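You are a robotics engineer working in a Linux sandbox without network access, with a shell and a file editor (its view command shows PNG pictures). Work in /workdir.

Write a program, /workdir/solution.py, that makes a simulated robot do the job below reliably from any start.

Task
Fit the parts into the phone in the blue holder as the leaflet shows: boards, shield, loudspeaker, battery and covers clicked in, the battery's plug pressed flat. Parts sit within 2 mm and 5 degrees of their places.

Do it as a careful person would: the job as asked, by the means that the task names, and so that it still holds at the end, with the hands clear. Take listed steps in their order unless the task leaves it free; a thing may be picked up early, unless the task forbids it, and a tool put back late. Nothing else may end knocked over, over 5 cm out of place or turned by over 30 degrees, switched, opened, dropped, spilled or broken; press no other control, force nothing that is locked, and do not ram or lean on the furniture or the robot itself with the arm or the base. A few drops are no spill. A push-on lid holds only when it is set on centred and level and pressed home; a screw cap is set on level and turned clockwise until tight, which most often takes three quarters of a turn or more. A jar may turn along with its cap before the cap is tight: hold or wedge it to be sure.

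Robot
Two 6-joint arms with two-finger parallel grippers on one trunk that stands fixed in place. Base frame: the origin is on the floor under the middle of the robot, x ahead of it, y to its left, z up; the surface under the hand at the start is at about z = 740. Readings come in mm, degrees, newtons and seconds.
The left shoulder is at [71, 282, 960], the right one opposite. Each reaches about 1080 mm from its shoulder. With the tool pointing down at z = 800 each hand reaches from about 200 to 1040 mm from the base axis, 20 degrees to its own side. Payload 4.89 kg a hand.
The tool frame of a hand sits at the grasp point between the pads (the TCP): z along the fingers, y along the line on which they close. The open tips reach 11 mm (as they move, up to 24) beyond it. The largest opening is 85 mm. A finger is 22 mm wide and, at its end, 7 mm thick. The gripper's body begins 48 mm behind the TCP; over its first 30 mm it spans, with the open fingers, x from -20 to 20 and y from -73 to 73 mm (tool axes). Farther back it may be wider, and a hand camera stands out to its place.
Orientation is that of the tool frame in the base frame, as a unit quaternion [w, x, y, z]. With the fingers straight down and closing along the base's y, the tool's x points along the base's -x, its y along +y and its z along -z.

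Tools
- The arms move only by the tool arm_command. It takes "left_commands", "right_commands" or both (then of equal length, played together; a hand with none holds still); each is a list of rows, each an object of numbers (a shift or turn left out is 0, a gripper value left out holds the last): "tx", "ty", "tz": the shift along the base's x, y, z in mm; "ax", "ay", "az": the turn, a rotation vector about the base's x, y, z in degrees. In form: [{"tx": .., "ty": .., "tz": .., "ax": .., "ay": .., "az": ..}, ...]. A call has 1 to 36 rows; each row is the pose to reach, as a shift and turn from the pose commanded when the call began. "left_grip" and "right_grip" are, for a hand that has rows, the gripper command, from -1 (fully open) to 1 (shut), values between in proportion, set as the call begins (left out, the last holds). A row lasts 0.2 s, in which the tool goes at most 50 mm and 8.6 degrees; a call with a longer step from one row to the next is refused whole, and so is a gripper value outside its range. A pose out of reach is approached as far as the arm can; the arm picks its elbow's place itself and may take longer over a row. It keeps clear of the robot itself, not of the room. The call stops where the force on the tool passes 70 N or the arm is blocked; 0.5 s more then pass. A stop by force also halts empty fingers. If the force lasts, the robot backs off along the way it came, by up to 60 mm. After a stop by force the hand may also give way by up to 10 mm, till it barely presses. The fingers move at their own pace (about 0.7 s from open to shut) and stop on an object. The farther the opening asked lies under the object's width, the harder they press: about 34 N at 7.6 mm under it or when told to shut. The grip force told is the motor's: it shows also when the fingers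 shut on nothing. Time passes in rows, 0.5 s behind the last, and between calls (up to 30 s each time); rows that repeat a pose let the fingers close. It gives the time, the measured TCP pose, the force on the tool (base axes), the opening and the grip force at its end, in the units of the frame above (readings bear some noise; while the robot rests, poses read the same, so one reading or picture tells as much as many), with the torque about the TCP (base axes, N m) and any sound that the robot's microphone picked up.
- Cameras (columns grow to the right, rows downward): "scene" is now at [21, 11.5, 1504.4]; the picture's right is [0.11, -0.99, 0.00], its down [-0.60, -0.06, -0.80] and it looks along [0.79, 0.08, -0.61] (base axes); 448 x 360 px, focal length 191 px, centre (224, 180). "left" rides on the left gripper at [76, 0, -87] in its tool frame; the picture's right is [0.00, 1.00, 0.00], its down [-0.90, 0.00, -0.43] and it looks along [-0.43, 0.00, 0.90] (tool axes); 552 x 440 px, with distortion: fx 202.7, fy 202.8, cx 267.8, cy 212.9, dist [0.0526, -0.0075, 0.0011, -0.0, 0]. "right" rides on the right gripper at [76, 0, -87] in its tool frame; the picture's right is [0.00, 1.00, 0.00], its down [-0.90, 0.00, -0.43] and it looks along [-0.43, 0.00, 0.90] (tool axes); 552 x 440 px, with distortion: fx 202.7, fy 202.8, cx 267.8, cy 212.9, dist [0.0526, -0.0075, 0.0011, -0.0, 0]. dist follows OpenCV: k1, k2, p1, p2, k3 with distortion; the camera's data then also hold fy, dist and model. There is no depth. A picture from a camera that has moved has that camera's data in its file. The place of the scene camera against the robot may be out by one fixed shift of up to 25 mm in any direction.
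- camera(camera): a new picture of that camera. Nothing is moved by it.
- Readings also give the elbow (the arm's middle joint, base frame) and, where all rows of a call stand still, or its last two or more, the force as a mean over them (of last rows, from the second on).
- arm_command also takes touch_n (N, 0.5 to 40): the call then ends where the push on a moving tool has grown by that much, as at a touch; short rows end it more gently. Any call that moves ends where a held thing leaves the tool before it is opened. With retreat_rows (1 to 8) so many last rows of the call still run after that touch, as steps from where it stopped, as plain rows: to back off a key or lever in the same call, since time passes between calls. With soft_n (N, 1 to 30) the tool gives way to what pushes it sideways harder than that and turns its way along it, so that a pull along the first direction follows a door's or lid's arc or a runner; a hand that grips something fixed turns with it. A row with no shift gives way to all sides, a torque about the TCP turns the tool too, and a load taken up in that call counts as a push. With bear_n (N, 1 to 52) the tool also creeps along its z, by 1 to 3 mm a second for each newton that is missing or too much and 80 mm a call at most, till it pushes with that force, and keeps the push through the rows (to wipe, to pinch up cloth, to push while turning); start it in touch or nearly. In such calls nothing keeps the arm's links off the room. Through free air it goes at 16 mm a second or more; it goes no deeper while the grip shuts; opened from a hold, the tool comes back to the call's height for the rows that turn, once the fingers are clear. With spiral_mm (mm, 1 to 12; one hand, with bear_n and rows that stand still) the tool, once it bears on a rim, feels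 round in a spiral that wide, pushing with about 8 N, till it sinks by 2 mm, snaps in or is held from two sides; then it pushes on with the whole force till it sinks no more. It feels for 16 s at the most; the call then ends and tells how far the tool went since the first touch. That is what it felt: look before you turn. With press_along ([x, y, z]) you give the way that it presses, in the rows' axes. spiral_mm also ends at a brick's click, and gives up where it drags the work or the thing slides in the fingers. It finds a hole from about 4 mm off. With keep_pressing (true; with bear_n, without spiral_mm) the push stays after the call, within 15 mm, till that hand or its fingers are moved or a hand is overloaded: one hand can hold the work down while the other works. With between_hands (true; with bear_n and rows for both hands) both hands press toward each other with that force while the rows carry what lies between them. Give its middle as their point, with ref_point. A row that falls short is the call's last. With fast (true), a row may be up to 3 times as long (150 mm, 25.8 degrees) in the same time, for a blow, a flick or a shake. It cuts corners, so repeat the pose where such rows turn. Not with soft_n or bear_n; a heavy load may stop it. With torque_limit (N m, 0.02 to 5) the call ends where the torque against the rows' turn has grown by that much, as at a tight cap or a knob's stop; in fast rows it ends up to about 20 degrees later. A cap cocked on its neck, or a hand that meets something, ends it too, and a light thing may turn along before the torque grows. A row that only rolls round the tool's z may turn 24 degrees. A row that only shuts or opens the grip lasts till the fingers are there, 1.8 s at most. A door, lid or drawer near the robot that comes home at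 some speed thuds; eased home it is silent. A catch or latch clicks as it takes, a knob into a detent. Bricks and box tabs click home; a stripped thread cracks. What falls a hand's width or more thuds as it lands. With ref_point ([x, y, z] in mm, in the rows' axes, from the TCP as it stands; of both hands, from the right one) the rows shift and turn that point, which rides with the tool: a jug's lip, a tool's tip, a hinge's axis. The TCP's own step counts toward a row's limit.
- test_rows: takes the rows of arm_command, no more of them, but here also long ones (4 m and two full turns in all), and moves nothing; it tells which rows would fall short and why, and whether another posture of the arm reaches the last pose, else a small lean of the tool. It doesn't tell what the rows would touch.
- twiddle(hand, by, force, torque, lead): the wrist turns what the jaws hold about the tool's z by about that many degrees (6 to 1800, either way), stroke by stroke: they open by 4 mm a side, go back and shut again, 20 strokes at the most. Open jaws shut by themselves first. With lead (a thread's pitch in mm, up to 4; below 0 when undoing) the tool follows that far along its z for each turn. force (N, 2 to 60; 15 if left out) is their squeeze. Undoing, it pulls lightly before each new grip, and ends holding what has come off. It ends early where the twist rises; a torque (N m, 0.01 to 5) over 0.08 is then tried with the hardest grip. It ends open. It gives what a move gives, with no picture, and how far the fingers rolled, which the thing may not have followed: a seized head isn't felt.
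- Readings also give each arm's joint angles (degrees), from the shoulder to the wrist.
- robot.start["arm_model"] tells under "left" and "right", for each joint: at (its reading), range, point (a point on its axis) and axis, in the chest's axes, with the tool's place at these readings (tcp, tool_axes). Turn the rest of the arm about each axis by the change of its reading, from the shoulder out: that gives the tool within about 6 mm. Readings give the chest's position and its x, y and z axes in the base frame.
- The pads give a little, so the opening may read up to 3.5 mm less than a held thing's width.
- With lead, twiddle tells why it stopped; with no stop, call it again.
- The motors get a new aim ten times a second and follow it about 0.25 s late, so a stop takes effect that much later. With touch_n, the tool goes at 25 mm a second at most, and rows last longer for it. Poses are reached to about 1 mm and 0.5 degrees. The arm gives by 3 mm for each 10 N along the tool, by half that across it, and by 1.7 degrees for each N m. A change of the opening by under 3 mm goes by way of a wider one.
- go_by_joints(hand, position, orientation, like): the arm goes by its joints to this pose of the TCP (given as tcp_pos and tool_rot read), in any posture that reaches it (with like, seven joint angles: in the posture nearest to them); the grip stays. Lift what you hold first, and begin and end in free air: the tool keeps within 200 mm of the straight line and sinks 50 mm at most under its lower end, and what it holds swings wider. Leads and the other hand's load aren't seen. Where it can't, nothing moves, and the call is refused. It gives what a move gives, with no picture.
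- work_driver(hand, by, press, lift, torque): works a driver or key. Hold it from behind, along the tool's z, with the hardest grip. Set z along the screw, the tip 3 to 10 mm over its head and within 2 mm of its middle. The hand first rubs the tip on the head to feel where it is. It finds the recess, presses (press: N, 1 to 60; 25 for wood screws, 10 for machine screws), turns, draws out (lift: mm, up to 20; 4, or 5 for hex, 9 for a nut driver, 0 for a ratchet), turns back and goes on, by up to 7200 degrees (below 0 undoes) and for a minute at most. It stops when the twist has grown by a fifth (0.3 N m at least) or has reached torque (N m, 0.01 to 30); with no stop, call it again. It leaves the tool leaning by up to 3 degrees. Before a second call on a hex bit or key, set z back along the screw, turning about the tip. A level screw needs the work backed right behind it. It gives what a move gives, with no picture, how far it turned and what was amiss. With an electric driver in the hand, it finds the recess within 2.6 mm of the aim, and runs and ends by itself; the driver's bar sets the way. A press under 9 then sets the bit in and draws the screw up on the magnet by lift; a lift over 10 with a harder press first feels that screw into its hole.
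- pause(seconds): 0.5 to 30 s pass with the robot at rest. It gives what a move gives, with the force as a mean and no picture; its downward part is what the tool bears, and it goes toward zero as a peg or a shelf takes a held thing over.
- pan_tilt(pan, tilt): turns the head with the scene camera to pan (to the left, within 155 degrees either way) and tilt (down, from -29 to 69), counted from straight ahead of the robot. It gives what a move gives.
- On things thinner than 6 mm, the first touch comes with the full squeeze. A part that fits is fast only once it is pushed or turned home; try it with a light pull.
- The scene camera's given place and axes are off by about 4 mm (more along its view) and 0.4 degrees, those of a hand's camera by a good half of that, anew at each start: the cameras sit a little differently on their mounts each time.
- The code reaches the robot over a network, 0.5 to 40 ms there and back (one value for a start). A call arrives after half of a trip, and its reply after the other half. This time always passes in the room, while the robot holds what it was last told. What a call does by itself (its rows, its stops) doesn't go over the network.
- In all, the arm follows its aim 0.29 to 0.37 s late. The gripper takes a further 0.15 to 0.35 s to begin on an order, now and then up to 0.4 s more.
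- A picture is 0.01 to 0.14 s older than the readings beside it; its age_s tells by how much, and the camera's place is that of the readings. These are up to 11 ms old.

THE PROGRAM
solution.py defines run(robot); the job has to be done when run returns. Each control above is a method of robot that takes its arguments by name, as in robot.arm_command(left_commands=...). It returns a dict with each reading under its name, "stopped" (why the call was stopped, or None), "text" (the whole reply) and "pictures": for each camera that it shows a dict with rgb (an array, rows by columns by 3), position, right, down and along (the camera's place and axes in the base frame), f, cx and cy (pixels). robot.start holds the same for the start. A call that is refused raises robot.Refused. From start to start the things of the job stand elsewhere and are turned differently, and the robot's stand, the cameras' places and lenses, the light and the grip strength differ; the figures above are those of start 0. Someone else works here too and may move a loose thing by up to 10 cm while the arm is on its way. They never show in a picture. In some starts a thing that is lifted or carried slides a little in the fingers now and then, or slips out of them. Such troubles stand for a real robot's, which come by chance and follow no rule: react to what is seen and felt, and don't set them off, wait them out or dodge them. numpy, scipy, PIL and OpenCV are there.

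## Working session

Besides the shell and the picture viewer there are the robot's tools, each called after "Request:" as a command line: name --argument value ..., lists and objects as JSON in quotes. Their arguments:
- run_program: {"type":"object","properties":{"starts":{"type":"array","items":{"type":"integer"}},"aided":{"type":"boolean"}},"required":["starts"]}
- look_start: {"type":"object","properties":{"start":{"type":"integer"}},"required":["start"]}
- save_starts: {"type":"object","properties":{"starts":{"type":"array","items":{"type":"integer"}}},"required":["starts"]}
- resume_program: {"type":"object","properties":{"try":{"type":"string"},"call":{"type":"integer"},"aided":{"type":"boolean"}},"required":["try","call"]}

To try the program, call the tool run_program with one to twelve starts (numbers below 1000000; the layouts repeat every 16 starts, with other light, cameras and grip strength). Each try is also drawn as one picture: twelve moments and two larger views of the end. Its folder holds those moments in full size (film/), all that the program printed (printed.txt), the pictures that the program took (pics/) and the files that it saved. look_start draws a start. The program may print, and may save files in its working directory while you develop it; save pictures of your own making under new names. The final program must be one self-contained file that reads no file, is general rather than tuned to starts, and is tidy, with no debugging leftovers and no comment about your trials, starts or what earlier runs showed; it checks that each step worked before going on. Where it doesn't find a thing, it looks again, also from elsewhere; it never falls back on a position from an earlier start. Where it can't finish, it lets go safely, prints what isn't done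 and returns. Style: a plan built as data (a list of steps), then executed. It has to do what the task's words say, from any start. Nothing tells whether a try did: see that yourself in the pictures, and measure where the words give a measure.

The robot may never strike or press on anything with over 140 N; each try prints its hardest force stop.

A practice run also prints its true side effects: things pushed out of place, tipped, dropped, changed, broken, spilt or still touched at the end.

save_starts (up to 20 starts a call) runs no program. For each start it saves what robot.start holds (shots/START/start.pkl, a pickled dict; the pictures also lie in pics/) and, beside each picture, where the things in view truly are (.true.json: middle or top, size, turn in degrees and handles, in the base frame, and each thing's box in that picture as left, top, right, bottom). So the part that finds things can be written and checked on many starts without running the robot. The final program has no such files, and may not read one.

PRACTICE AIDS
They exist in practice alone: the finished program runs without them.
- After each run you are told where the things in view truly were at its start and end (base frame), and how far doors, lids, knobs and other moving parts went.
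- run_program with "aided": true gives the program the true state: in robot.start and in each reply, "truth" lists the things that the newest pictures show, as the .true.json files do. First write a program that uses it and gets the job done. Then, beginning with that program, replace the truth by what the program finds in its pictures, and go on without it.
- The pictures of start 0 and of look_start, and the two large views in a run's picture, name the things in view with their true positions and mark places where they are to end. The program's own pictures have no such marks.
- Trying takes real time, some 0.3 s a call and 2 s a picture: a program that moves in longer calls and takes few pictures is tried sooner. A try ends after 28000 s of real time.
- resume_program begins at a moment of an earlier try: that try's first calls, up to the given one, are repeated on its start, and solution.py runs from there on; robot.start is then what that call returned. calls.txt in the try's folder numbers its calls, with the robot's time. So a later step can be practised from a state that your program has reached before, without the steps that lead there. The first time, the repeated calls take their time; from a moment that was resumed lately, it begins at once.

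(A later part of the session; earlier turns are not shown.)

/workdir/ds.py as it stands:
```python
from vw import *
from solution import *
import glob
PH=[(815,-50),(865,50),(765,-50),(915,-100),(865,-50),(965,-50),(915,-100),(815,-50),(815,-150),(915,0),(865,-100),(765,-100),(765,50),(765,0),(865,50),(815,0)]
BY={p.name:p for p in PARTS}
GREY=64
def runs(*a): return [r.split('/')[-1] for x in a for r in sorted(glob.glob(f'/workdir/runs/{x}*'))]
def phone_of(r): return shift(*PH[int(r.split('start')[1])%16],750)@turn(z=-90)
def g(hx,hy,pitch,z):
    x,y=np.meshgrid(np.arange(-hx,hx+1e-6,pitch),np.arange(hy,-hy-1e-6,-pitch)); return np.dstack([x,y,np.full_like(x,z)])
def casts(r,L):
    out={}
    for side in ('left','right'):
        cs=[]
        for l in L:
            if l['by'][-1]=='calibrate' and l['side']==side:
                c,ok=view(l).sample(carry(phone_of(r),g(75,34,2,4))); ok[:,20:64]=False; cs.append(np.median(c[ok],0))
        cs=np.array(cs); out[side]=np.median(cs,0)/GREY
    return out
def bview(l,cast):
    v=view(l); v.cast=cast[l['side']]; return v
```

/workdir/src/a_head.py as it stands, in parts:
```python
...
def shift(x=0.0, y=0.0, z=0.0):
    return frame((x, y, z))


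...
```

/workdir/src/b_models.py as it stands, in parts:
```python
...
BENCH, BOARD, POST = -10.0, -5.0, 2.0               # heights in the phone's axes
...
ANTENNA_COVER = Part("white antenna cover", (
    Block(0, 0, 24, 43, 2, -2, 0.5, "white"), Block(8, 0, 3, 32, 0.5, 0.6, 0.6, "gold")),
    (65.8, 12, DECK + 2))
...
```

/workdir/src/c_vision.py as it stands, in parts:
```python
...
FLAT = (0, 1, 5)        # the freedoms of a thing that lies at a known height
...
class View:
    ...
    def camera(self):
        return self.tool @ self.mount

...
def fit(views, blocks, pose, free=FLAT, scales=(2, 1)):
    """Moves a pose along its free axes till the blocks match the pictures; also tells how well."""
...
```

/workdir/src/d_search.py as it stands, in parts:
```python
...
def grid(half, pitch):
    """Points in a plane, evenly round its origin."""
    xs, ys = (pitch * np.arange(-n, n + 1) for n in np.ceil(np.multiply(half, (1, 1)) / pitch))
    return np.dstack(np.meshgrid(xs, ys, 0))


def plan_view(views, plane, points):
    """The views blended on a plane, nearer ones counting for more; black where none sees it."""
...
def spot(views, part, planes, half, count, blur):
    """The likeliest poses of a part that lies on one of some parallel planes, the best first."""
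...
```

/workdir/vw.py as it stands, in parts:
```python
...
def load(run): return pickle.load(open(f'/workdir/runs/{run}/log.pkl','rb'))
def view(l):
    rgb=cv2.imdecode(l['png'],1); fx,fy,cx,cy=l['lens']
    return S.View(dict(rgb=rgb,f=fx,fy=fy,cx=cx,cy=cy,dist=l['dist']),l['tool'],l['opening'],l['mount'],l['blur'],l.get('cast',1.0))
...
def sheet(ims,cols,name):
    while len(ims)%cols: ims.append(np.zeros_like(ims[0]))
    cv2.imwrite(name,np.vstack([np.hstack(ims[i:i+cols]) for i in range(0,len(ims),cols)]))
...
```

```bash
cd /workdir && grep -v '^$' runs/014_start15/printed.txt | cut -c1-170 | sed -n '/== charging/,$p' | head -50; python3 - <<'E'
from ds import *
L=load('014_start15'); ims=[]
for l in L:
    if l['n'] in (296,331,399) or l is L[-1]: ims.append(view(l).rgb.astype(np.uint8)[...,::-1].copy())
sheet(ims,2,'pics/v.png')
E
```

```text
== charging board right lean 0 found [ 799.18 -262.82  752.     -0.     -0.    -90.39] 1.0431218147277832
   # 264 ['stops so far: 1, the hardest at 93 N']
   # 265 ['stops so far: 1, the hardest at 93 N']
   # 266 ['stops so far: 1, the hardest at 93 N']
   # 267 ['stops so far: 1, the hardest at 93 N']
   # 268 ['stops so far: 1, the hardest at 93 N']
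   # 269 ['stops so far: 1, the hardest at 93 N']
   # 270 ['stops so far: 1, the hardest at 93 N']
  settle (5, array([-0.42, -0.12, -0.31]))
   # 272 ['stops so far: 1, the hardest at 93 N']
[272] closed 4 t 370.3 p [ 799.6 -262.7  775.8] e [ 0.08  1.07  0.92 -0.   -0.11 -0.18] F [-0.3  0.1  0. ] w 22.1 13.6
   # 273 ['stops so far: 1, the hardest at 93 N']
  before [-0.01 -0.46 -0.31 -0.11 -0.   -0.23] 0.9 held [-0.13 -0.39 -0.31 -0.11 -0.   -0.46] 1.21 [767.0, 771.0] 0 22.1 13.5
   # 275 ['stops so far: 1, the hardest at 93 N']
  phone [-0.14  0.21  0.    0.    0.   -0.03] 1.37 slid [ 0.11  0.36 -0.    0.   -0.    0.24] 0.69 truth dx 0.00 dy -1.00 yaw 1.0 tilt 1 z [763.0, 767.0]
   # 277 ['stops so far: 1, the hardest at 93 N']
   # 278 ['stops so far: 1, the hardest at 93 N']
   # 279 ['stops so far: 1, the hardest at 93 N']
   # 280 ['stops so far: 1, the hardest at 93 N']
   # 281 ['stops so far: 1, the hardest at 93 N']
   # 282 ['stops so far: 1, the hardest at 93 N']
   # 283 ['stops so far: 1, the hardest at 93 N']
  settle (6, array([ 0.27,  0.07, -0.21]))
[283] hover t 383.0 p [819.6 -66.6 783.2] e [-0.75  0.66  1.27  0.12 -0.46 -0.09] F [-0.5 -0.1 -0.4] w 22.1 13.5
  RELEASE charging board kin [ 0.15 -0.86  6.48  0.41  0.08 -0.09] truth dx 1.00 dy 0.00 yaw 1.0 tilt 1 z [759.0, 764.0]
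   # 285 ['stops so far: 1, the hardest at 93 N']
[285] open t 384.7 p [819.5 -66.6 783.2] e [-0.85  0.66  1.27  0.12 -0.46 -0.09] F [ 0.2  0.9 -0.9] w 26.5 0.0
   # 286 ['stops so far: 1, the hardest at 93 N']
   # 287 ['stops so far: 1, the hardest at 93 N']
  PLACED [0.08 0.51 0.   0.   0.   0.06] 0.85 truth dx 0.00 dy 0.00 yaw 0.0 tilt 0 z [754.0, 759.0] call 288
   # 289 ['stops so far: 1, the hardest at 93 N']
   # 290 ['stops so far: 1, the hardest at 93 N']
   # 291 ['heard: snap', 'stops so far: 1, the hardest at 93 N']
  TOUCH over -1.41
   # 292 ['stops so far: 1, the hardest at 93 N']
  PUSH 3 over -1.51 [-0.3  2.8  3.4]
   # 293 ['stops so far: 1, the hardest at 93 N']
  PUSH 6 over -1.81 [-1.5  3.2  7.7]
   # 294 ['stops so far: 1, the hardest at 93 N']
   # 295 ['stops so far: 1, the hardest at 93 N']
  PLACED [1.49 1.26 0.   0.   0.   1.39] 0.62 truth dx 0.00 dy 0.00 yaw 0.0 tilt 2 z [757.0, 762.0] call 296
   # 297 ['stops so far: 1, the hardest at 93 N']
== loudspeaker box right lean 0 found [ 804.86 -207.95  752.     -0.     -0.   -101.56] 2.155527353286743
   # 299 ['stops so far: 1, the hardest at 93 N']
   # 300 ['stops so far: 1, the hardest at 93 N']
   # 301 ['stops so far: 1, the hardest at 93 N']
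   # 302 ['stops so far: 1, the hardest at 93 N']
   # 303 ['stops so far: 1, the hardest at 93 N']
   # 304 ['stops so far: 1, the hardest at 93 N']
  settle (4, array([ 0.06,  0.45, -0.11]))
```

View /workdir/pics/v.png

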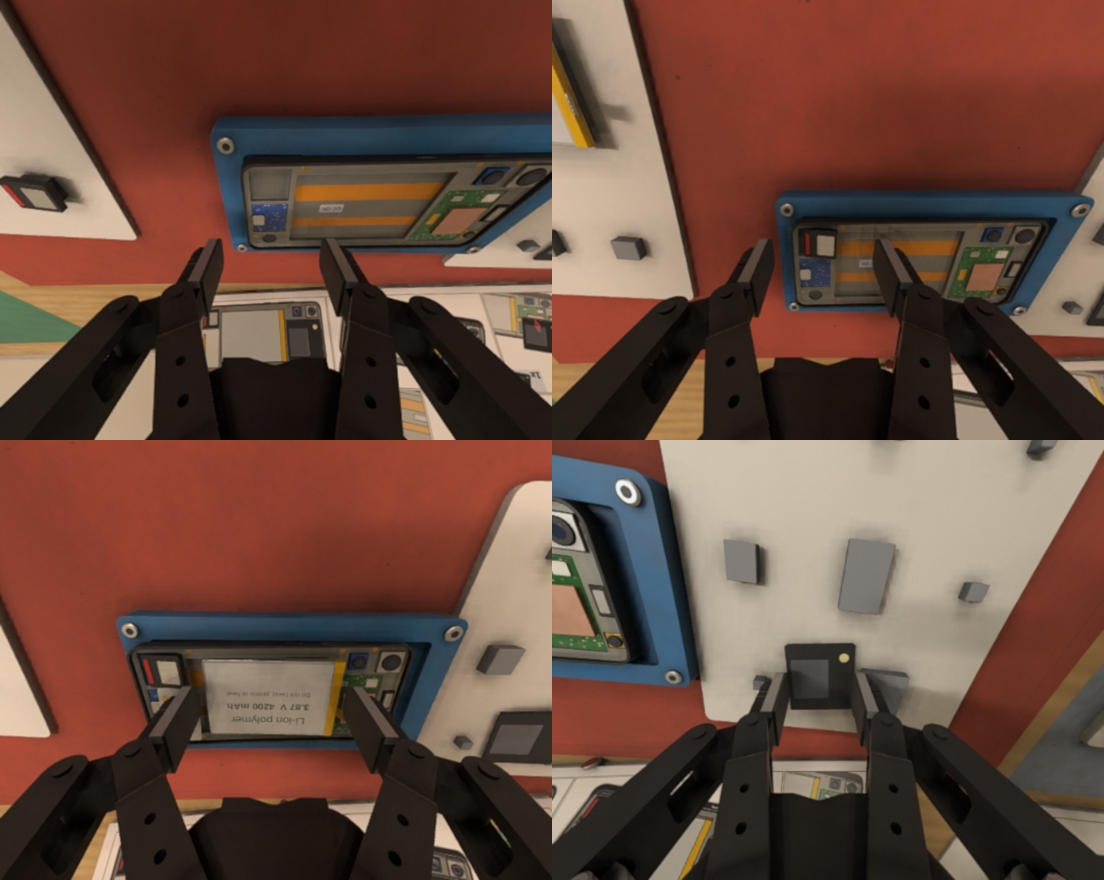

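```bash
cd /workdir && ls -t e*.py | head -3; cat e9.py | head -70; grep -h -v '^$' runs/015_start13/printed.txt | cut -c1-200 | head -50
```

```text
e10.py
e9.py
e7.py

def run(robot):
    left = Hand(robot, 'left'); right = Hand(robot, 'right')
    side = rng.random() < 0.65
    left.move(shift(680, 150, 980) @ pointing()); left.look(); left.move(shift(730, 50, 930) @ pointing()); left.look()
    phone = shift(*TRUTH['empty phone frame']['centre'][:2], 750) @ turn(z=-90)
    hand = left if side else right
    park(right if side else left)
    calibrate(hand, phone)
    parts = (FRONT_CAMERA, EARPIECE, MAIN_CAMERA, MOTOR, SHIELD, MAIN_BOARD) if side else (LOUDSPEAKER, ANTENNA_COVER, CHARGING_BOARD)
    hand.move(shift(*TRUTH['small parts board' if side else 'battery parts board']['centre'][:2], 880) @ shift(0, -30) @ pointing(10)); hand.look()
    for part in parts:
        if part.name not in TRUTH: continue
        w = part.body.length; pose = truth_pose(part)
        hand.move(up(hand.aim, 20), up(pose @ grip_of(part, 0), 25), opening=w + 12)
        ds = np.sort(rng.uniform(-1.5, 0.9 if part.body.face - part.body.base < 3 else 1.6, 7 if side else 12))
        for d in ds:
            GRIP[part.name] = part.body.base + d
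            for lean in (0, 8, 12, 16):
                grip = grip_of(part, lean)
                if hand.reaches(pose @ grip): break
            hand.move(up(pose @ grip, 0), step=8, opening=w + 12, rest=2)
            t = TRUTH[part.name]
            v = hand.look()
            if TRUTH[part.name]['tilt'] > 2: print('FELL', part.name); break
            pose, m = max((fit([v], part.blocks, p, free_of(part), (1,)) for p in (pose, truth_pose(part))), key=lambda r: r[1])
            off = to_six(grip @ inv(hand.pose) @ pose)
            z0 = hand.pose[2, 3]
            staged = rng.integers(2); sq = rng.choice([1.8, 3.5])
            if staged: hand.set_opening(w + 2, 2)
            hand.set_opening(w - sq)
            print(f'GR {part.name[:9]:9s} d {d - off[2]:5.2f} lean {lean} staged {staged} sq {sq} offx {off[0]:5.2f} rise {hand.pose[2,3]-z0:5.2f} Fz {hand.reading("wrist_force")[2]:5.1f} dw {hand.opening - w:5.1f} F {hand.reading("gripper_force"):5.1f}')
            hand.set_opening(w + 12, 2)
calib left [764.97   0.09 750.     0.     0.   -89.98] 1.63823561668396 [ 0.49  1.18  2.25 -0.14  0.25 -0.06] 0.8068266031784824 call 15
GR front cam d -1.13 lean 0 staged 1 sq 3.5 offx -0.49 rise  0.00 Fz   0.1 dw  -0.1 F  16.2
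GR front cam d -1.13 lean 0 staged 0 sq 1.8 offx -0.05 rise  0.10 Fz  -0.3 dw   0.0 F  29.2
GR front cam d -1.03 lean 0 staged 1 sq 3.5 offx -0.04 rise  0.30 Fz  -0.4 dw   0.0 F  31.9
GR front cam d  0.16 lean 0 staged 0 sq 3.5 offx  0.90 rise  0.00 Fz  -0.7 dw   0.1 F  31.9
GR front cam d  0.17 lean 0 staged 1 sq 1.8 offx -0.11 rise -0.20 Fz   0.3 dw  -0.2 F  30.6
GR front cam d  0.36 lean 0 staged 0 sq 3.5 offx  1.08 rise -0.10 Fz  -0.4 dw  -0.2 F  31.7
GR front cam d  1.27 lean 0 staged 0 sq 3.5 offx -0.26 rise  2.40 Fz   5.2 dw  -5.0 F   0.7
GR earpiece  d -0.61 lean 0 staged 1 sq 3.5 offx  0.99 rise  0.40 Fz   0.6 dw  -0.4 F  36.4
GR earpiece  d -0.51 lean 0 staged 0 sq 3.5 offx -0.91 rise  0.10 Fz   2.0 dw   0.0 F  38.3
GR earpiece  d -0.21 lean 0 staged 1 sq 1.8 offx  0.75 rise  0.00 Fz  -0.4 dw   0.2 F   9.4
GR earpiece  d -0.21 lean 0 staged 1 sq 1.8 offx -0.73 rise  0.10 Fz   0.1 dw   0.4 F   6.8
GR earpiece  d -0.11 lean 0 staged 1 sq 3.5 offx  0.90 rise  0.00 Fz  -0.1 dw  -0.2 F  38.9
GR earpiece  d -0.11 lean 0 staged 0 sq 1.8 offx -0.01 rise  0.00 Fz   0.7 dw  -0.2 F  38.3
GR earpiece  d  0.89 lean 0 staged 1 sq 3.5 offx  0.07 rise  0.00 Fz   0.0 dw  -0.3 F  40.0
GR main came d -0.74 lean 0 staged 1 sq 1.8 offx  0.09 rise  0.10 Fz  -0.9 dw   0.2 F   6.8
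GR main came d -0.64 lean 0 staged 1 sq 1.8 offx -0.10 rise  0.00 Fz   0.2 dw   0.1 F   7.8
GR main came d -0.74 lean 0 staged 0 sq 1.8 offx  0.24 rise  0.00 Fz  -0.2 dw  -0.2 F   9.2
GR main came d  0.36 lean 0 staged 0 sq 1.8 offx  0.88 rise  0.00 Fz   0.0 dw   0.0 F   8.9
GR main came d  0.46 lean 0 staged 0 sq 1.8 offx -0.19 rise  0.00 Fz   0.6 dw   0.2 F   8.8
GR main came d  0.46 lean 0 staged 0 sq 1.8 offx  0.88 rise  0.00 Fz   0.1 dw   0.4 F   8.3
GR main came d  1.56 lean 0 staged 0 sq 3.5 offx -1.12 rise  0.00 Fz   0.4 dw   0.0 F  18.5
GR vibration d -1.06 lean 0 staged 1 sq 1.8 offx  0.12 rise  0.00 Fz   0.7 dw   0.2 F   5.2
GR vibration d -1.06 lean 0 staged 1 sq 3.5 offx -0.17 rise  0.30 Fz   0.5 dw  -0.3 F  14.5
GR vibration d -0.66 lean 0 staged 1 sq 1.8 offx -0.05 rise  0.00 Fz  -1.0 dw   0.2 F   5.9
GR vibration d -0.86 lean 0 staged 0 sq 1.8 offx  0.21 rise  0.00 Fz   0.0 dw  -0.2 F  22.0
GR vibration d -0.86 lean 0 staged 0 sq 1.8 offx -0.22 rise  0.00 Fz   0.3 dw   0.0 F   6.9
GR vibration d -0.86 lean 0 staged 1 sq 3.5 offx -0.22 rise  0.10 Fz   0.1 dw   0.0 F  17.9
GR vibration d  1.64 lean 0 staged 1 sq 1.8 offx -0.06 rise  0.10 Fz   1.8 dw  -2.0 F   0.3
GR copper sh d -2.38 lean 0 staged 0 sq 1.8 offx  1.43 rise  0.10 Fz   0.4 dw   0.2 F   7.5
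GR copper sh d -1.19 lean 0 staged 1 sq 3.5 offx -0.61 rise  0.00 Fz   0.2 dw   0.2 F  19.7
GR copper sh d -0.98 lean 0 staged 1 sq 3.5 offx  1.42 rise  0.10 Fz  -0.1 dw   0.5 F  19.8
GR copper sh d -1.19 lean 0 staged 1 sq 3.5 offx -0.91 rise  0.00 Fz   0.9 dw   0.2 F  19.5
GR copper sh d -0.98 lean 0 staged 0 sq 3.5 offx  1.05 rise  0.00 Fz  -0.8 dw   0.2 F  16.3
GR copper sh d -0.79 lean 0 staged 0 sq 1.8 offx -1.08 rise  0.00 Fz  -0.4 dw   0.0 F  12.3
GR copper sh d  1.22 lean 0 staged 0 sq 1.8 offx  1.41 rise  0.00 Fz  -0.6 dw  -0.8 F   4.6
GR main boar d -0.61 lean 0 staged 0 sq 3.5 offx  0.06 rise  0.00 Fz   1.1 dw  -0.2 F  15.7
GR main boar d -0.61 lean 0 staged 0 sq 3.5 offx -0.04 rise  0.20 Fz  -0.5 dw  -0.2 F  16.3
GR main boar d -0.41 lean 0 staged 0 sq 3.5 offx  0.71 rise  0.00 Fz   0.5 dw   0.0 F  16.3
GR main boar d -0.41 lean 0 staged 0 sq 3.5 offx -0.06 rise  0.00 Fz   0.1 dw   0.1 F  16.3
GR main boar d -0.31 lean 0 staged 1 sq 3.5 offx -0.12 rise -0.70 Fz   0.9 dw  -0.1 F  15.9
GR main boar d -1.01 lean 0 staged 1 sq 1.8 offx  0.85 rise  0.10 Fz  -1.3 dw   0.0 F   5.9
GR main boar d  0.39 lean 0 staged 1 sq 1.8 offx -0.63 rise -0.30 Fz  -0.5 dw   1.1 F   0.0
real 378 cpu 5
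```

```bash
cd /workdir && grep -n "def flat" -A32 e10.py | cut -c1-220 | head -60; grep -h '^FLAT' runs/016_*/printed.txt | cut -c1-220 | sort | head -60
```

```text
(no output)
```

```bash
cd /workdir && cut -c1-240 e10.py | head -60; grep -h -v '^$' runs/016_start0/printed.txt | cut -c1-200 | head -20
```

```text
def grip_of(part, lean, flat=False):
    b = part.body
    z = b.base if flat else b.face - min(b.face - b.base + 1.0, 3.9)
    y = -20 if part is BATTERY else -min(PAD, 0.6 / max(np.tan(np.radians(lean)), 1e-6))
    return shift(0, y, z) @ turn(z=90) @ by_corner(lean, b.length)

def over(hand, site, opening, least=0):
    for lean in range(least, 50, 2):
        pose = site @ by_corner(lean, opening)
        if hand.reaches(pose, up(pose, 10)): break
    return pose

def survey(hand, tag):
    for x, y in ((-20, 60), (-50, 180), (-30, 290), (40, 220)):
        hand.move(over(hand, shift(*hand.phone[:3, 3]) @ shift(x - 11, y * hand.outward, 100), 85), opening=85, rest=3)
        hand.look().notes.update(kind='survey', tag=tag)

def close_views(hand, point, tag):
    views = []
    way = -np.sign(point[1] - hand.phone[1, 3]) if abs(point[1] - hand.phone[1, 3]) > 110 else hand.outward
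    for aside, high in ((70, 30), (0, 25)):
        hand.move(over(hand, shift(point[0] - 5, point[1] + aside * way, 755 + high), 85), opening=85 if aside else 70, rest=3)
        views.append(hand.look()); views[-1].notes.update(kind='close', tag=tag)
    return views

def examine(hand, part, tag):
    views = close_views(hand, TRUTH[part.name]['centre'], tag)
    t = TRUTH[part.name]; top = max(b.face for b in part.blocks); mid = (top + part.body.base) / 2
    best = None
    for a in (range(0, 360, 45) if t['tilt'] > 4 else [0]):
        z = t['foot_top_z'][0] - part.body.base + mid if t['tilt'] < 2 else t['centre'][2]
        pose = shift(*t['centre'][:2], z) @ turn(z=a) @ turn(x=t['tilt']) @ turn(z=t['yaw'] - a) @ shift(z=-mid)
        r = fit(views, part.blocks, pose, (0, 1, 2, 3, 4, 5) if part.period else (0, 1, 2, 3, 4), (1,))
        if best is None or r[1] > best[1]: best = r
    flat, m = fit(views, part.blocks, pose, (0, 1, 2, 5) if part.period else (0, 1, 2), (1,))
    print('  EXAMINE', part.name, tag, t['centre'], t['yaw'], t['tilt'], t['foot_top_z'], '6dof', best[0][:3, 3], best[0][:2, 2] * 57, round(best[1], 2), 'flat', flat[:3, 3], round(yaw_of(flat), 1), round(m, 2), 'call', hand.robot.n)
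    views[-1].notes.update(pose=best[0] if t['tilt'] > 3 else flat, part=part.name)
    return best[0] if t['tilt'] > 3 else flat

def pick(hand, part, pose, lean, flat):
    w = part.body.length; grip = grip_of(part, lean)
    hand.move(up(pose @ grip, 22), opening=min(85, w + 12))
    hand.move(up(pose @ grip, 7), rest=2)
    settle(hand, up(pose @ grip, 6), (1, 0.3, 1) if part is BATTERY else (1, .7, 1))
    push = rng.choice([0, 1, 2.5]); sq = rng.choice([1.2, 2, 4])
    if not flat: sq = 2.5 if w < 12 else 4
    if part is BATTERY: sq = 8
    free = hand.move(up(pose @ grip, -3 * flat), step=0.8, touch_n=2, rest=1)
    z0 = gap(pose @ grip_of(part, lean, True), hand.pose)[2]
    if free: settle(hand, pose @ grip, (1, 0.7, 0.4)) if part is not BATTERY else 0
    elif z0 > 1.5: print('  BLOCKED', z0); hand.move(up(hand.aim, 20)); return None
    else: hand.move(up(hand.aim, -push), rest=1)
    z1 = gap(pose @ grip_of(part, lean, True), hand.pose)[2]; f1 = hand.reading('wrist_force')[2]
    hand.set_opening(w + 2, 2)
    hand.set_opening(w - sq)
    z2 = gap(pose @ grip_of(part, lean, True), hand.pose)[2]; f2 = hand.reading('wrist_force')[2]; g = hand.reading('gripper_force')
    before = inv(hand.pose) @ pose
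    hand.move(up(hand.aim, 768 - pose[2, 3]), step=8, rest=2)
    v = hand.look(); v.notes.update(kind='held', part=part.name)
calib left [815.04 -50.1  750.     0.     0.   -89.89] 1.660627555847168 [-0.16  1.38 -1.03 -0.12  0.01 -0.05] 0.9475837791910069 call 15
calib right [815.01 -50.17 750.     0.     0.   -89.86] 1.6447772979736328 [ 2.13 -0.16 -3.99 -0.12  0.18 -0.19] 1.0377981321465786 call 34
== front camera
  EXAMINE front camera post [690.0, 131.0, 754.0] -95.0 0 [752.0, 756.0] 6dof [689.02 131.45 752.29] [-0.83 -2.06] 1.07 flat [688.97 131.34 752.32] -94.8 1.06 call 48
  PICK front camera post OK lean 0 push 0.0 sq 2.5 z [-0.05 -1.25 -1.25] F [-0.7  0.4  6.7] held [ 0.1  -0.21  0.35 -0.11 -0.    0.27] 2.32 [768.0, 772.0] 1 8.4 6.5 call 58
  EXAMINE front camera dropped [831.0, 28.0, 760.0] -93.0 27 [756.0, 763.0] 6dof [831.06  28.79 757.2 ] [ -6.42 -23.68] 0.6 flat [831.79  28.43 757.51] -89.8 0.58 call 73
  DRAG front camera push 2.5 way [ -6.28 -23.16] z,F [ 1.38 -0.3  -1.22 -0.4  -7.82  5.3 ] moved [-1. -4. -2.] yaw -93.0 -91.0 tilt 27 0 [756.0, 763.0] [756.0, 760.0] call 86
  EXAMINE front camera dragged [830.0, 24.0, 758.0] -91.0 0 [756.0, 760.0] 6dof [830.15  24.63 755.49] [-2.32 -3.37] 0.82 flat [829.98  24.42 755.47] -92.4 0.81 call 90
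   # 98 ['stopped in row 4 (left hand): the held thing left the tool; the commanded pose is now the measured one']
  PICK front camera flat OK lean 0 push 1.0 sq 1.2 z [-1.11 -1.21 -0.71] F [ 1.9  2.1 18.7] held [ 0.74 -1.06 -0.19  0.    0.23  2.22] 0.66 [763.0, 767.0] 1 10.1 12.5 call 99
  phone [-0.05  0.13  0.    0.    0.   -0.  ] 1.79 slid [  2.19  -3.36  -0.     0.     0.   -16.62] 0.58 truth dx -0.25 dy 1.00 yaw 248.0 tilt 90 z [753.0, 764.0]
  settle (4, array([-0.03, -0.25, -0.17]))
[106] hover t 146.0 p [840.   25.8 783.5] e [ 0.21  0.26  0.48 -0.11  0.12  0.06] F [-0.8  0.   0.8] w 7.5 0.1
  RELEASE front camera kin [-0.26 -0.04  6.82 -0.05 -0.07 -0.  ] truth dx -0.25 dy 1.00 yaw 248.0 tilt 90 z [753.0, 764.0]
[108] open t 147.9 p [840.   25.8 783.5] e [ 0.21  0.26  0.48 -0.11  0.12  0.06] F [-0.3 -0.2  0.8] w 12.6 0.1
  PLACED [0.15 0.22 0.   0.   0.   4.91] 0.38 truth dx -0.25 dy 1.00 yaw 248.0 tilt 90 z [753.0, 764.0] call 111
  TOUCH front camera 5.89 PUSH 5.29 [-0.5 -0.7  4.8]
  EXAMINE front camera placed [840.0, 26.0, 759.0] 160.0 90 [753.0, 764.0] 6dof [840.55  24.72 755.04] [-35.73  -2.73] 0.72 flat [839.84  28.96 761.34] 135.0 0.24 call 120
== earpiece
  EXAMINE earpiece post [709.0, 250.0, 754.0] -104.0 0 [752.0, 756.0] 6dof [708.95 250.18 752.  ] [-1.83 -2.51] 1.44 flat [708.85 250.08 752.  ] -103.9 1.48 call 124
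```

```bash
cd /workdir && grep -h 'PICK' runs/016_*/printed.txt | grep ' flat ' | sed 's/held \[.*\] \([0-9.]* \[\)/\1/; s/  */ /g' | cut -c1-150 | sort | head -70; grep -h 'PICK' runs/016_*/printed.txt | grep -E 'front camera post|earpiece post|motor post' | sed 's/held \[.*\] \([0-9.]* \[\)/\1/; s/  */ /g' | cut -c1-150 | sort
```

```text
 PICK charging board flat MISS lean 0 push 0.0 sq 1.2 z [-0.62 -0.62 1.68] F [-0.1 4.3 0.9] 0.55 [745.0, 749.0] 0 21.1 0.1 call 643
 PICK charging board flat MISS lean 0 push 1.0 sq 1.2 z [-0.87 -0.87 0.13] F [2.1 4. 2.6] 0.34 [745.0, 749.0] 0 20.7 0.1 call 670
 PICK charging board flat MISS lean 0 push 2.5 sq 1.2 z [1.02 0.82 4.42] F [ 6.6 13.7 1.3] 0.46 [740.0, 744.0] 0 21.3 0.1 call 952
 PICK charging board flat MISS lean 0 push 2.5 sq 2.0 z [-0.47 -0.47 0.23] F [4.3 5.8 7.8] 0.78 [745.0, 749.0] 0 19.3 0.0 call 656
 PICK charging board flat MISS lean 0 push 2.5 sq 4.0 z [-0.34 -0.34 3.16] F [3.9 0.5 0. ] 0.54 [745.0, 749.0] 0 17.6 0.1 call 684
 PICK charging board flat OK lean 0 push 0.0 sq 4.0 z [-0.41 -0.41 0.39] F [-0.4 3.4 13.3] 1.13 [767.0, 771.0] 0 21.6 12.7 call 698
 PICK charging board flat OK lean 0 push 0.0 sq 4.0 z [-3.94 -0.94 -0.34] F [-0.5 3.4 18.6] 1.03 [768.0, 773.0] 1 22.3 18.9 call 678
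 PICK charging board flat OK lean 0 push 1.0 sq 2.0 z [-0.18 -0.58 0.32] F [2.6 5.4 9.8] 0.96 [766.0, 770.0] 0 22.1 10.1 call 695
 PICK charging board flat OK lean 0 push 2.5 sq 1.2 z [-0.61 -0.61 0.29] F [ 3.5 6.9 15.8] 0.89 [765.0, 769.0] 0 21.9 5.0 call 712
 PICK copper shield can flat MISS lean 10 push 1.0 sq 4.0 z [1.05 0.85 1.55] F [3.1 3.2 0.2] 0.39 [740.0, 745.0] 9 15.9 0.1 call 642
 PICK copper shield can flat OK lean 10 push 0.0 sq 1.2 z [-0.06 -0.06 0.74] F [-1. 2.2 2.6] 1.3 [766.0, 768.0] 0 20.1 3.1 call 718
 PICK copper shield can flat OK lean 10 push 2.5 sq 1.2 z [-0.14 -0.24 0.96] F [3.6 7. 3.1] 1.56 [763.0, 765.0] 0 20.0 2.6 call 734
 PICK copper shield can flat OK lean 10 push 2.5 sq 4.0 z [-3.68 -0.78 -0.78] F [-0.5 0.6 6.4] 0.99 [765.0, 770.0] 7 19.1 6.7 call 701
 PICK copper shield can flat OK lean 28 push 2.5 sq 1.2 z [0.17 0.17 0.77] F [3.7 5.7 2.9] 0.79 [765.0, 767.0] 0 20.1 3.2 call 496
 PICK copper shield can flat OK lean 28 push 2.5 sq 2.0 z [-0.18 -0.18 0.62] F [3.6 5.1 5.1] 0.98 [764.0, 765.0] 0 19.6 5.7 call 479
 PICK copper shield can flat OK lean 28 push 2.5 sq 2.0 z [0.15 0.05 0.85] F [3. 4.2 5.4] 0.79 [765.0, 767.0] 1 20.0 5.6 call 513
 PICK earpiece flat MISS lean 0 push 2.5 sq 2.0 z [-0.87 -1.27 -0.57] F [2.7 1. 0.2] 1.81 [769.0, 777.0] 90 5.5 0.0 call 173
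 PICK earpiece flat OK lean 0 push 0.0 sq 1.2 z [-0.47 -0.47 -0.47] F [0.7 0.2 7.4] 2.04 [767.0, 771.0] 0 7.1 7.1 call 195
 PICK earpiece flat OK lean 0 push 0.0 sq 4.0 z [-0.41 -0.31 -0.21] F [ 0.7 -0.5 30.1] 0.8 [767.0, 772.0] 6 7.3 30.1 call 161
 PICK front camera flat MISS lean 16 push 2.5 sq 4.0 z [-0.95 -1.15 -0.85] F [ 3.6 4.9 23.4] 0.41 [754.0, 759.0] 0 4.2 0.1 call 79
 PICK front camera flat MISS lean 4 push 2.5 sq 4.0 z [ 0.25 0.15 -0.05] F [3.9 5. 0.1] 1.33 [740.0, 744.0] 180 3.9 0.0 call 86
 PICK front camera flat OK lean 0 push 1.0 sq 1.2 z [-1.11 -1.21 -0.71] F [ 1.9 2.1 18.7] 0.66 [763.0, 767.0] 1 10.1 12.5 call 99
 PICK front camera flat OK lean 0 push 2.5 sq 1.2 z [0.61 0.51 0.91] F [ 4. 6.7 18.5] 2.21 [766.0, 770.0] 0 8.5 18.4 call 95
 PICK front camera flat OK lean 16 push 2.5 sq 4.0 z [-1.27 -1.47 -1.07] F [ 4. 4.9 24. ] 1.02 [763.0, 768.0] 5 9.8 13.3 call 92
 PICK front camera flat OK lean 30 push 1.0 sq 4.0 z [0.56 0.46 0.66] F [ 2.1 1.8 15.2] 1.51 [768.0, 772.0] 0 8.4 16.2 call 96
 PICK loudspeaker box flat OK lean 0 push 2.5 sq 1.2 z [1.1 0.8 1.3] F [ 5.4 6.1 11.8] 1.65 [764.0, 770.0] 2 24.1 11.7 call 668
 PICK loudspeaker box flat OK lean 8 push 2.5 sq 4.0 z [-1.29 -1.39 -1.09] F [ 3.3 6.2 11. ] 1.29 [763.0, 774.0] 12 22.1 11.0 call 739
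 PICK main board cover flat MISS lean 0 push 0.0 sq 1.2 z [-2.29 -2.09 0.11] F [1.5 4.5 3.2] 0.78 [753.0, 762.0] 6 57.2 0.0 call 952
 PICK main board cover flat MISS lean 0 push 0.0 sq 4.0 z [-1.98 -1.98 0.52] F [0.4 5.3 3.8] 0.67 [753.0, 762.0] 6 40.5 0.0 call 938
 PICK main board cover flat MISS lean 0 push 0.0 sq 4.0 z [-2.57 -2.57 -0.17] F [0.6 4.1 2.5] 0.66 [753.0, 762.0] 6 40.5 0.1 call 924
 PICK main board cover flat MISS lean 0 push 1.0 sq 2.0 z [-2.58 -2.68 -1.88] F [1.9 3.3 0. ] 0.55 [754.0, 762.0] 7 43.1 0.0 call 898
 PICK main board cover flat MISS lean 0 push 2.5 sq 1.2 z [-2.37 -2.67 -1.47] F [4.3 6.6 2.9] 0.41 [754.0, 762.0] 7 43.3 0.1 call 911
 PICK main board cover flat MISS lean 28 push 0.0 sq 1.2 z [1.35 1.35 3.05] F [0.6 4.4 1.7] 0.2 [740.0, 748.0] 5 44.2 0.1 call 1092
 PICK main board cover flat MISS lean 28 push 1.0 sq 1.2 z [0.88 0.88 2.78] F [2.2 5.1 2.3] 0.26 [740.0, 748.0] 5 43.4 0.0 call 1070
 PICK main board cover flat MISS lean 28 push 1.0 sq 4.0 z [1.26 1.16 3.46] F [2.6 5.3 2. ] 0.26 [740.0, 748.0] 5 39.9 0.1 call 1043
 PICK main board cover flat MISS lean 28 push 2.5 sq 2.0 z [1.12 0.92 2.62] F [3.3 6.3 2.3] 0.21 [740.0, 748.0] 5 42.5 0.0 call 1057
 PICK main board cover flat MISS lean 8 push 1.0 sq 1.2 z [-0.85 -0.95 1.35] F [ 2.1 6.7 26.7] 1.99 [740.0, 743.0] 0 44.2 2.4 call 1416
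 PICK main board cover flat MISS lean 8 push 2.5 sq 1.2 z [-1.56 -1.56 0.74] F [4.6 8.2 4.8] 0.49 [740.0, 743.0] 0 45.0 0.7 call 1434
 PICK main board cover flat MISS lean 8 push 2.5 sq 1.2 z [-1.58 -1.68 0.92] F [4.7 8.9 9.7] 0.47 [740.0, 743.0] 0 43.4 0.0 call 1448
 PICK main board cover flat MISS lean 8 push 2.5 sq 1.2 z [-4. -0.9 -0.6] F [0. 0.3 0.9] 0.51 [745.0, 754.0] 9 43.6 0.0 call 1385
 PICK main board cover flat OK lean 0 push 0.0 sq 2.0 z [-1.62 -1.62 0.38] F [-0.1 3.7 3.2] 1.6 [764.0, 767.0] 0 43.9 3.6 call 996
 PICK main board cover flat OK lean 0 push 0.0 sq 4.0 z [-3.87 -1.07 -1.07] F [ 0.2 -0.1 12.1] 1.11 [762.0, 773.0] 9 44.1 12.0 call 962
 PICK main board cover flat OK lean 0 push 1.0 sq 2.0 z [-1.51 -1.51 0.69] F [2.5 6.9 3.8] 1.64 [764.0, 767.0] 0 44.0 3.3 call 979
 PICK main board cover flat OK lean 22 push 0.0 sq 1.2 z [-0.94 -0.94 0.86] F [0.3 4.3 2.5] 1.21 [765.0, 768.0] 0 44.0 2.5 call 1384
 PICK main board cover flat OK lean 22 push 0.0 sq 2.0 z [-1.37 -1.37 0.73] F [0.2 2.9 4.3] 1.09 [764.0, 767.0] 0 44.3 4.8 call 1401
 PICK main board cover flat OK lean 22 push 1.0 sq 4.0 z [-3.73 -0.73 -0.83] F [-0.1 -0.5 7.8] 0.81 [762.0, 774.0] 10 44.0 7.6 call 1367
 PICK main board cover flat OK lean 8 push 1.0 sq 4.0 z [-3.94 -0.74 -0.64] F [ 0.3 -0.2 10.1] 1.56 [766.0, 775.0] 8 43.6 9.8 call 1399
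 PICK main board flat MISS lean 0 push 0.0 sq 1.2 z [-1.37 -1.37 2.03] F [0.9 8.8 1.4] 0.74 [745.0, 748.0] 0 31.4 0.1 call 557
 PICK main board flat MISS lean 0 push 0.0 sq 1.2 z [-3.55 -0.65 -0.55] F [-0.1 0.7 0.4] 0.44 [755.0, 763.0] 6 31.3 0.0 call 534
 PICK main board flat MISS lean 0 push 0.0 sq 2.0 z [0.79 0.79 2.89] F [0.4 4.1 1.2] 0.7 [745.0, 748.0] 0 30.4 0.0 call 512
 PICK main board flat MISS lean 0 push 0.0 sq 4.0 z [-3.65 -0.65 0.25] F [-1.3 2.5 0.1] 0.43 [755.0, 763.0] 6 28.6 0.2 call 520
 PICK main board flat MISS lean 0 push 2.5 sq 2.0 z [0.79 0.49 2.59] F [4.1 7. 1. ] 0.59 [745.0, 748.0] 0 30.3 0.1 call 499
 PICK main board flat MISS lean 0 push 2.5 sq 4.0 z [-1.13 -1.33 0.37] F [ 5.1 8.9 19.7] 0.49 [745.0, 748.0] 0 28.5 0.1 call 529
 PICK main board flat MISS lean 0 push 2.5 sq 4.0 z [-1.17 -1.47 1.53] F [5.9 8.7 1.7] 0.78 [745.0, 748.0] 0 28.1 0.0 call 543
 PICK main board flat OK lean 0 push 1.0 sq 1.2 z [-1. -1.1 0.6] F [1.9 5.9 2.2] 1.24 [766.0, 769.0] 0 32.1 2.3 call 569
 PICK main board flat OK lean 0 push 2.5 sq 4.0 z [-3.56 -1.26 -1.16] F [-0.9 0.1 22.8] 1.1 [767.0, 774.0] 6 31.8 23.5 call 553
 PICK main board flat OK lean 10 push 0.0 sq 2.0 z [-1.3 -1.3 0.2] F [0.4 3.3 4.7] 1.6 [766.0, 769.0] 0 32.3 4.9 call 589
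 PICK main board flat OK lean 10 push 0.0 sq 2.0 z [-1.42 -1.42 -0.12] F [-0.3 3.5 4.7] 1.59 [766.0, 769.0] 0 31.8 4.4 call 571
 PICK main board flat OK lean 10 push 2.5 sq 1.2 z [ 1.29 0.79 -0.11] F [4.7 3.1 3.1] 0.99 [764.0, 772.0] 5 32.1 3.1 call 554
 PICK main board flat OK lean 28 push 1.0 sq 1.2 z [-1.03 -1.03 0.27] F [2.2 4.2 4.3] 1.42 [765.0, 768.0] 0 31.7 3.8 call 405
 PICK main board flat OK lean 28 push 2.5 sq 2.0 z [-1.15 -1.25 0.15] F [2.5 7.1 5.4] 1.35 [764.0, 767.0] 0 31.9 5.7 call 389
 PICK main board flat OK lean 28 push 2.5 sq 2.0 z [-4.02 -1.22 -1.22] F [-0.1 0.4 3.1] 0.63 [764.0, 775.0] 10 31.8 3.1 call 372
 PICK main camera flat MISS lean 2 push 2.5 sq 2.0 z [12.77 1.37 5.27] F [27.7 34.2 2.3] 0.71 [740.0, 745.0] 0 11.5 0.0 call 406
 PICK main camera flat OK lean 16 push 0.0 sq 4.0 z [0.35 0.35 0.75] F [ 0.3 1.9 13.1] 1.48 [768.0, 774.0] 0 14.1 13.0 call 265
 PICK vibration motor flat MISS lean 26 push 0.0 sq 2.0 z [1.32 1.32 2.32] F [-0.2 1.5 4.4] 0.67 [754.0, 758.0] 0 8.1 0.1 call 619
 PICK vibration motor flat MISS lean 26 push 1.0 sq 4.0 z [1.35 1.25 1.65] F [ 1.9 2.5 10.6] 0.81 [754.0, 758.0] 0 6.5 0.1 call 606
 PICK vibration motor flat MISS lean 26 push 1.0 sq 4.0 z [1.48 1.38 1.68] F [2. 4.3 9.5] 0.68 [754.0, 758.0] 0 6.4 0.1 call 593
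 PICK vibration motor flat OK lean 0 push 0.0 sq 2.0 z [-0.37 -0.37 0.03] F [-0.5 0.4 8.1] 1.08 [768.0, 772.0] 1 9.6 8.6 call 614
 PICK vibration motor flat OK lean 10 push 2.5 sq 2.0 z [0.22 0.12 0.52] F [3.1 2.9 3.2] 0.94 [766.0, 769.0] 0 10.0 3.9 call 559
 PICK vibration motor flat OK lean 6 push 2.5 sq 2.0 z [0.49 0.29 0.59] F [5.1 4.3 4.8] 1.21 [766.0, 770.0] 0 9.9 4.5 call 796
 PICK earpiece post OK lean 0 push 0.0 sq 2.5 z [-0.68 -0.68 -0.68] F [-0.2 0.3 21.1] 1.55 [768.0, 771.0] 0 7.0 21.5 call 128
 PICK earpiece post OK lean 0 push 1.0 sq 2.5 z [-0.26 -0.46 -0.46] F [-0.6 0.2 26.3] 1.86 [768.0, 772.0] 0 6.7 26.6 call 141
 PICK earpiece post OK lean 0 push 1.0 sq 2.5 z [-0.81 -0.81 -0.91] F [-0.3 0.1 28.7] 1.37 [768.0, 772.0] 0 6.7 28.9 call 135
 PICK earpiece post OK lean 0 push 1.0 sq 2.5 z [-1.04 -1.04 -1.04] F [-0.3 -0.3 12.3] 1.98 [768.0, 772.0] 0 6.9 12.5 call 148
 PICK earpiece post OK lean 18 push 0.0 sq 2.5 z [-0.87 -0.67 -0.67] F [-0.4 -0.4 6.6] 1.19 [767.0, 771.0] 0 6.5 7.1 call 132
 PICK earpiece post OK lean 24 push 2.5 sq 2.5 z [-0.6 -0.6 -0.6] F [-0.3 0.1 7.8] 1.85 [768.0, 772.0] 1 7.0 7.7 call 125
 PICK earpiece post OK lean 4 push 1.0 sq 2.5 z [ 0.04 -1.16 -1.16] F [-0.2 0.6 7.6] 1.37 [767.0, 771.0] 0 7.2 7.8 call 114
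 PICK earpiece post OK lean 6 push 0.0 sq 2.5 z [-4.15 -0.55 -1.35] F [ 1.8 -0.3 24.8] 1.54 [768.0, 772.0] 1 6.9 24.4 call 228
 PICK front camera post OK lean 0 push 0.0 sq 2.5 z [-0.05 -1.25 -1.25] F [-0.7 0.4 6.7] 2.32 [768.0, 772.0] 1 8.4 6.5 call 58
 PICK front camera post OK lean 0 push 0.0 sq 2.5 z [-0.94 -0.94 -0.74] F [-0.6 0.6 12.8] 2.85 [770.0, 774.0] 0 8.3 12.5 call 58
 PICK front camera post OK lean 0 push 1.0 sq 2.5 z [-0.5 -0.5 -0.5] F [ 0.3 -0.6 6.7] 1.97 [768.0, 772.0] 0 8.5 7.1 call 55
 PICK front camera post OK lean 0 push 2.5 sq 2.5 z [-1.05 -1.05 -1.05] F [-0.7 0. 22.1] 1.89 [769.0, 773.0] 0 8.4 22.1 call 53
 PICK front camera post OK lean 10 push 1.0 sq 2.5 z [-0.72 -0.72 -0.72] F [-0.1 -0.2 19.6] 2.1 [769.0, 773.0] 0 8.5 19.6 call 56
 PICK front camera post OK lean 16 push 1.0 sq 2.5 z [-0.38 -0.48 -0.48] F [ 0.1 0. 16.5] 2.32 [768.0, 772.0] 0 8.4 16.7 call 55
 PICK front camera post OK lean 30 push 2.5 sq 2.5 z [-0.93 -0.93 -0.93] F [-0.9 0.5 19. ] 1.65 [769.0, 773.0] 1 8.4 19.5 call 56
 PICK front camera post OK lean 4 push 0.0 sq 2.5 z [-0.96 -1.06 -1.16] F [0.4 0.5 8.1] 1.4 [769.0, 773.0] 0 8.4 8.6 call 59
 PICK vibration motor post OK lean 0 push 0.0 sq 2.5 z [-0.44 -0.44 -0.44] F [ 1. 0.1 11.4] 2.34 [767.0, 771.0] 1 10.1 11.7 call 578
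 PICK vibration motor post OK lean 10 push 1.0 sq 2.5 z [-0.48 -0.48 -0.48] F [0.3 0.1 4.9] 1.67 [769.0, 772.0] 0 10.1 4.8 call 535
 PICK vibration motor post OK lean 18 push 1.0 sq 2.5 z [ 0.53 -0.67 -0.67] F [0.6 0.9 4. ] 1.44 [767.0, 771.0] 0 10.1 4.9 call 771
 PICK vibration motor post OK lean 20 push 1.0 sq 2.5 z [-0.51 -0.51 -0.51] F [0.9 0.2 9.3] 1.51 [767.0, 771.0] 1 9.4 9.2 call 573
 PICK vibration motor post OK lean 26 push 1.0 sq 2.5 z [-0.08 -0.18 -0.18] F [ 0.6 -0.1 7. ] 1.87 [769.0, 772.0] 0 10.0 7.4 call 686
 PICK vibration motor post OK lean 36 push 2.5 sq 2.5 z [ 0.25 -0.35 -0.15] F [ 0.4 -0.5 4.8] 1.31 [767.0, 771.0] 1 10.1 5.0 call 550
 PICK vibration motor post OK lean 8 push 2.5 sq 2.5 z [ 0.39 -0.31 -0.31] F [-0.4 -0.2 6.3] 1.94 [768.0, 772.0] 1 9.8 6.4 call 545
```

```bash
cd /workdir && export OMP_NUM_THREADS=1 OPENBLAS_NUM_THREADS=1 && cat > d20.py <<'E'
from ds import *
ims=[]
for r in runs('017'):
    L=load(r); ph=phone_of(r); sv=[l for l in L if l['by'][-1]=='survey'][:10]; V=[view(l) for l in sv]; T=sv[-1]['truth']
    for p in (ANTENNA_COVER,):
        t=np.array(T[p.name]['centre'])
        f=spot(V,p,[shift(*ph[:3,3])@shift(-60,0,POST)],(180,380),4,1.2)
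        o=[]
        for s,q in f:
            near=sorted(V,key=lambda v:norm(v.camera[:3,3]-q[:3,3]))[:3]
            q2,m=fit(near,p.blocks,q,FLAT,(1,))
            o.append(f"{s:.2f}/{spot(V,p,[q2],0,1,0.9)[0][0]:.2f}/{m:.2f}{'*' if norm(q[:2,3]-t[:2])<4 else ''}")
        print(r,p.name,*o)
    if r[-2:] in ('35','37'):
        im=plan_view(V,shift(*ph[:3,3])@shift(-60,0,POST),grid((190,400),0.6)); ims.append(np.ascontiguousarray((im*2).clip(0,255).astype(np.uint8).transpose(1,0,2)[::-1,::-1,::-1]))
sheet(ims,1,'pics/v.png')
E
python3 d20.py
```

```text
017_start32 white antenna cover 0.06/0.05/0.42 0.06/0.14/0.97* 0.05/0.09/0.83 0.04/0.03/0.56
017_start33 white antenna cover 0.20/0.28/1.14* 0.07/0.06/0.80 0.07/0.05/0.71 0.07/0.08/0.63
017_start34 white antenna cover 0.16/0.18/1.16* 0.10/0.10/0.80 0.08/0.04/0.87 0.07/0.08/0.78
017_start35 white antenna cover 0.05/0.05/0.77 0.02/-0.01/0.67 0.01/0.02/0.74 0.01/-0.01/0.71
017_start37 white antenna cover 0.06/0.15/0.91* 0.06/0.04/0.66 0.01/0.00/0.63 -0.00/-0.01/0.30
017_start40 white antenna cover 0.21/0.28/1.17* 0.10/0.09/0.47 0.07/0.08/0.71 0.06/0.03/0.62
```

View /workdir/pics/v.png

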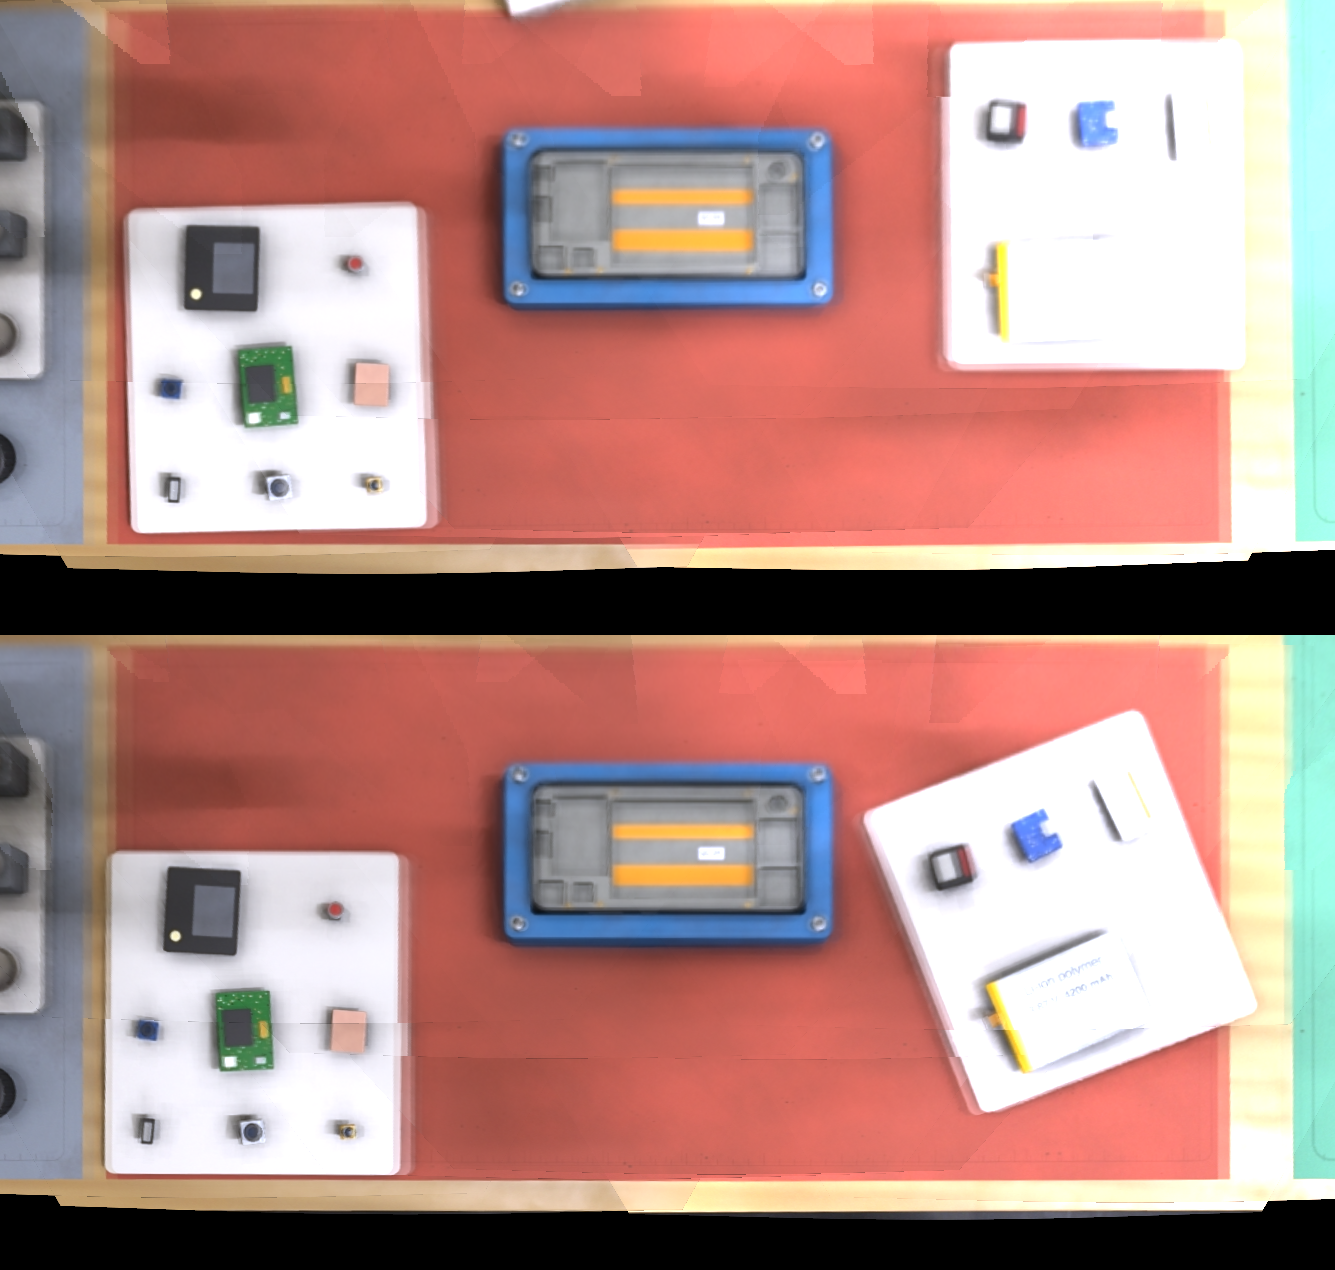

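```bash
cd /workdir && export OMP_NUM_THREADS=1 OPENBLAS_NUM_THREADS=1 && cat > d20.py <<'E'
from ds import *
ims=[]
for r in runs('017'):
    L=load(r); ph=phone_of(r); sv=[l for l in L if l['by'][-1]=='survey'][:10]; V=[view(l) for l in sv]; T=sv[-1]['truth']
    t=np.array(T[ANTENNA_COVER.name]['centre'])
    for vs in [[v] for v in V[7:]]+[V]:
        im=plan_view(vs,shift(*t[:2],752.5),grid(45,0.4)); ims.append(np.ascontiguousarray((im*1.2).clip(0,255).astype(np.uint8).transpose(1,0,2)[::-1,::-1,::-1]))
    print(r,V[-1].cast,np.median(im.reshape(-1,3),0))
sheet(ims,8,'pics/v.png')
E
python3 d20.py
```

```text
017_start32 [1.18 1.09 0.91] [182.29 181.71 195.14]
017_start33 [1.67 1.52 1.17] [137.52 140.11 151.2 ]
017_start34 [1.   1.08 0.97] [157.98 153.54 163.4 ]
017_start35 [1.02 1.   0.84] [198.36 197.57 214.44]
017_start37 [1.01 0.96 0.8 ] [165.49 163.3  177.99]
017_start40 [1.54 1.42 1.14] [144.77 146.37 158.5 ]
```

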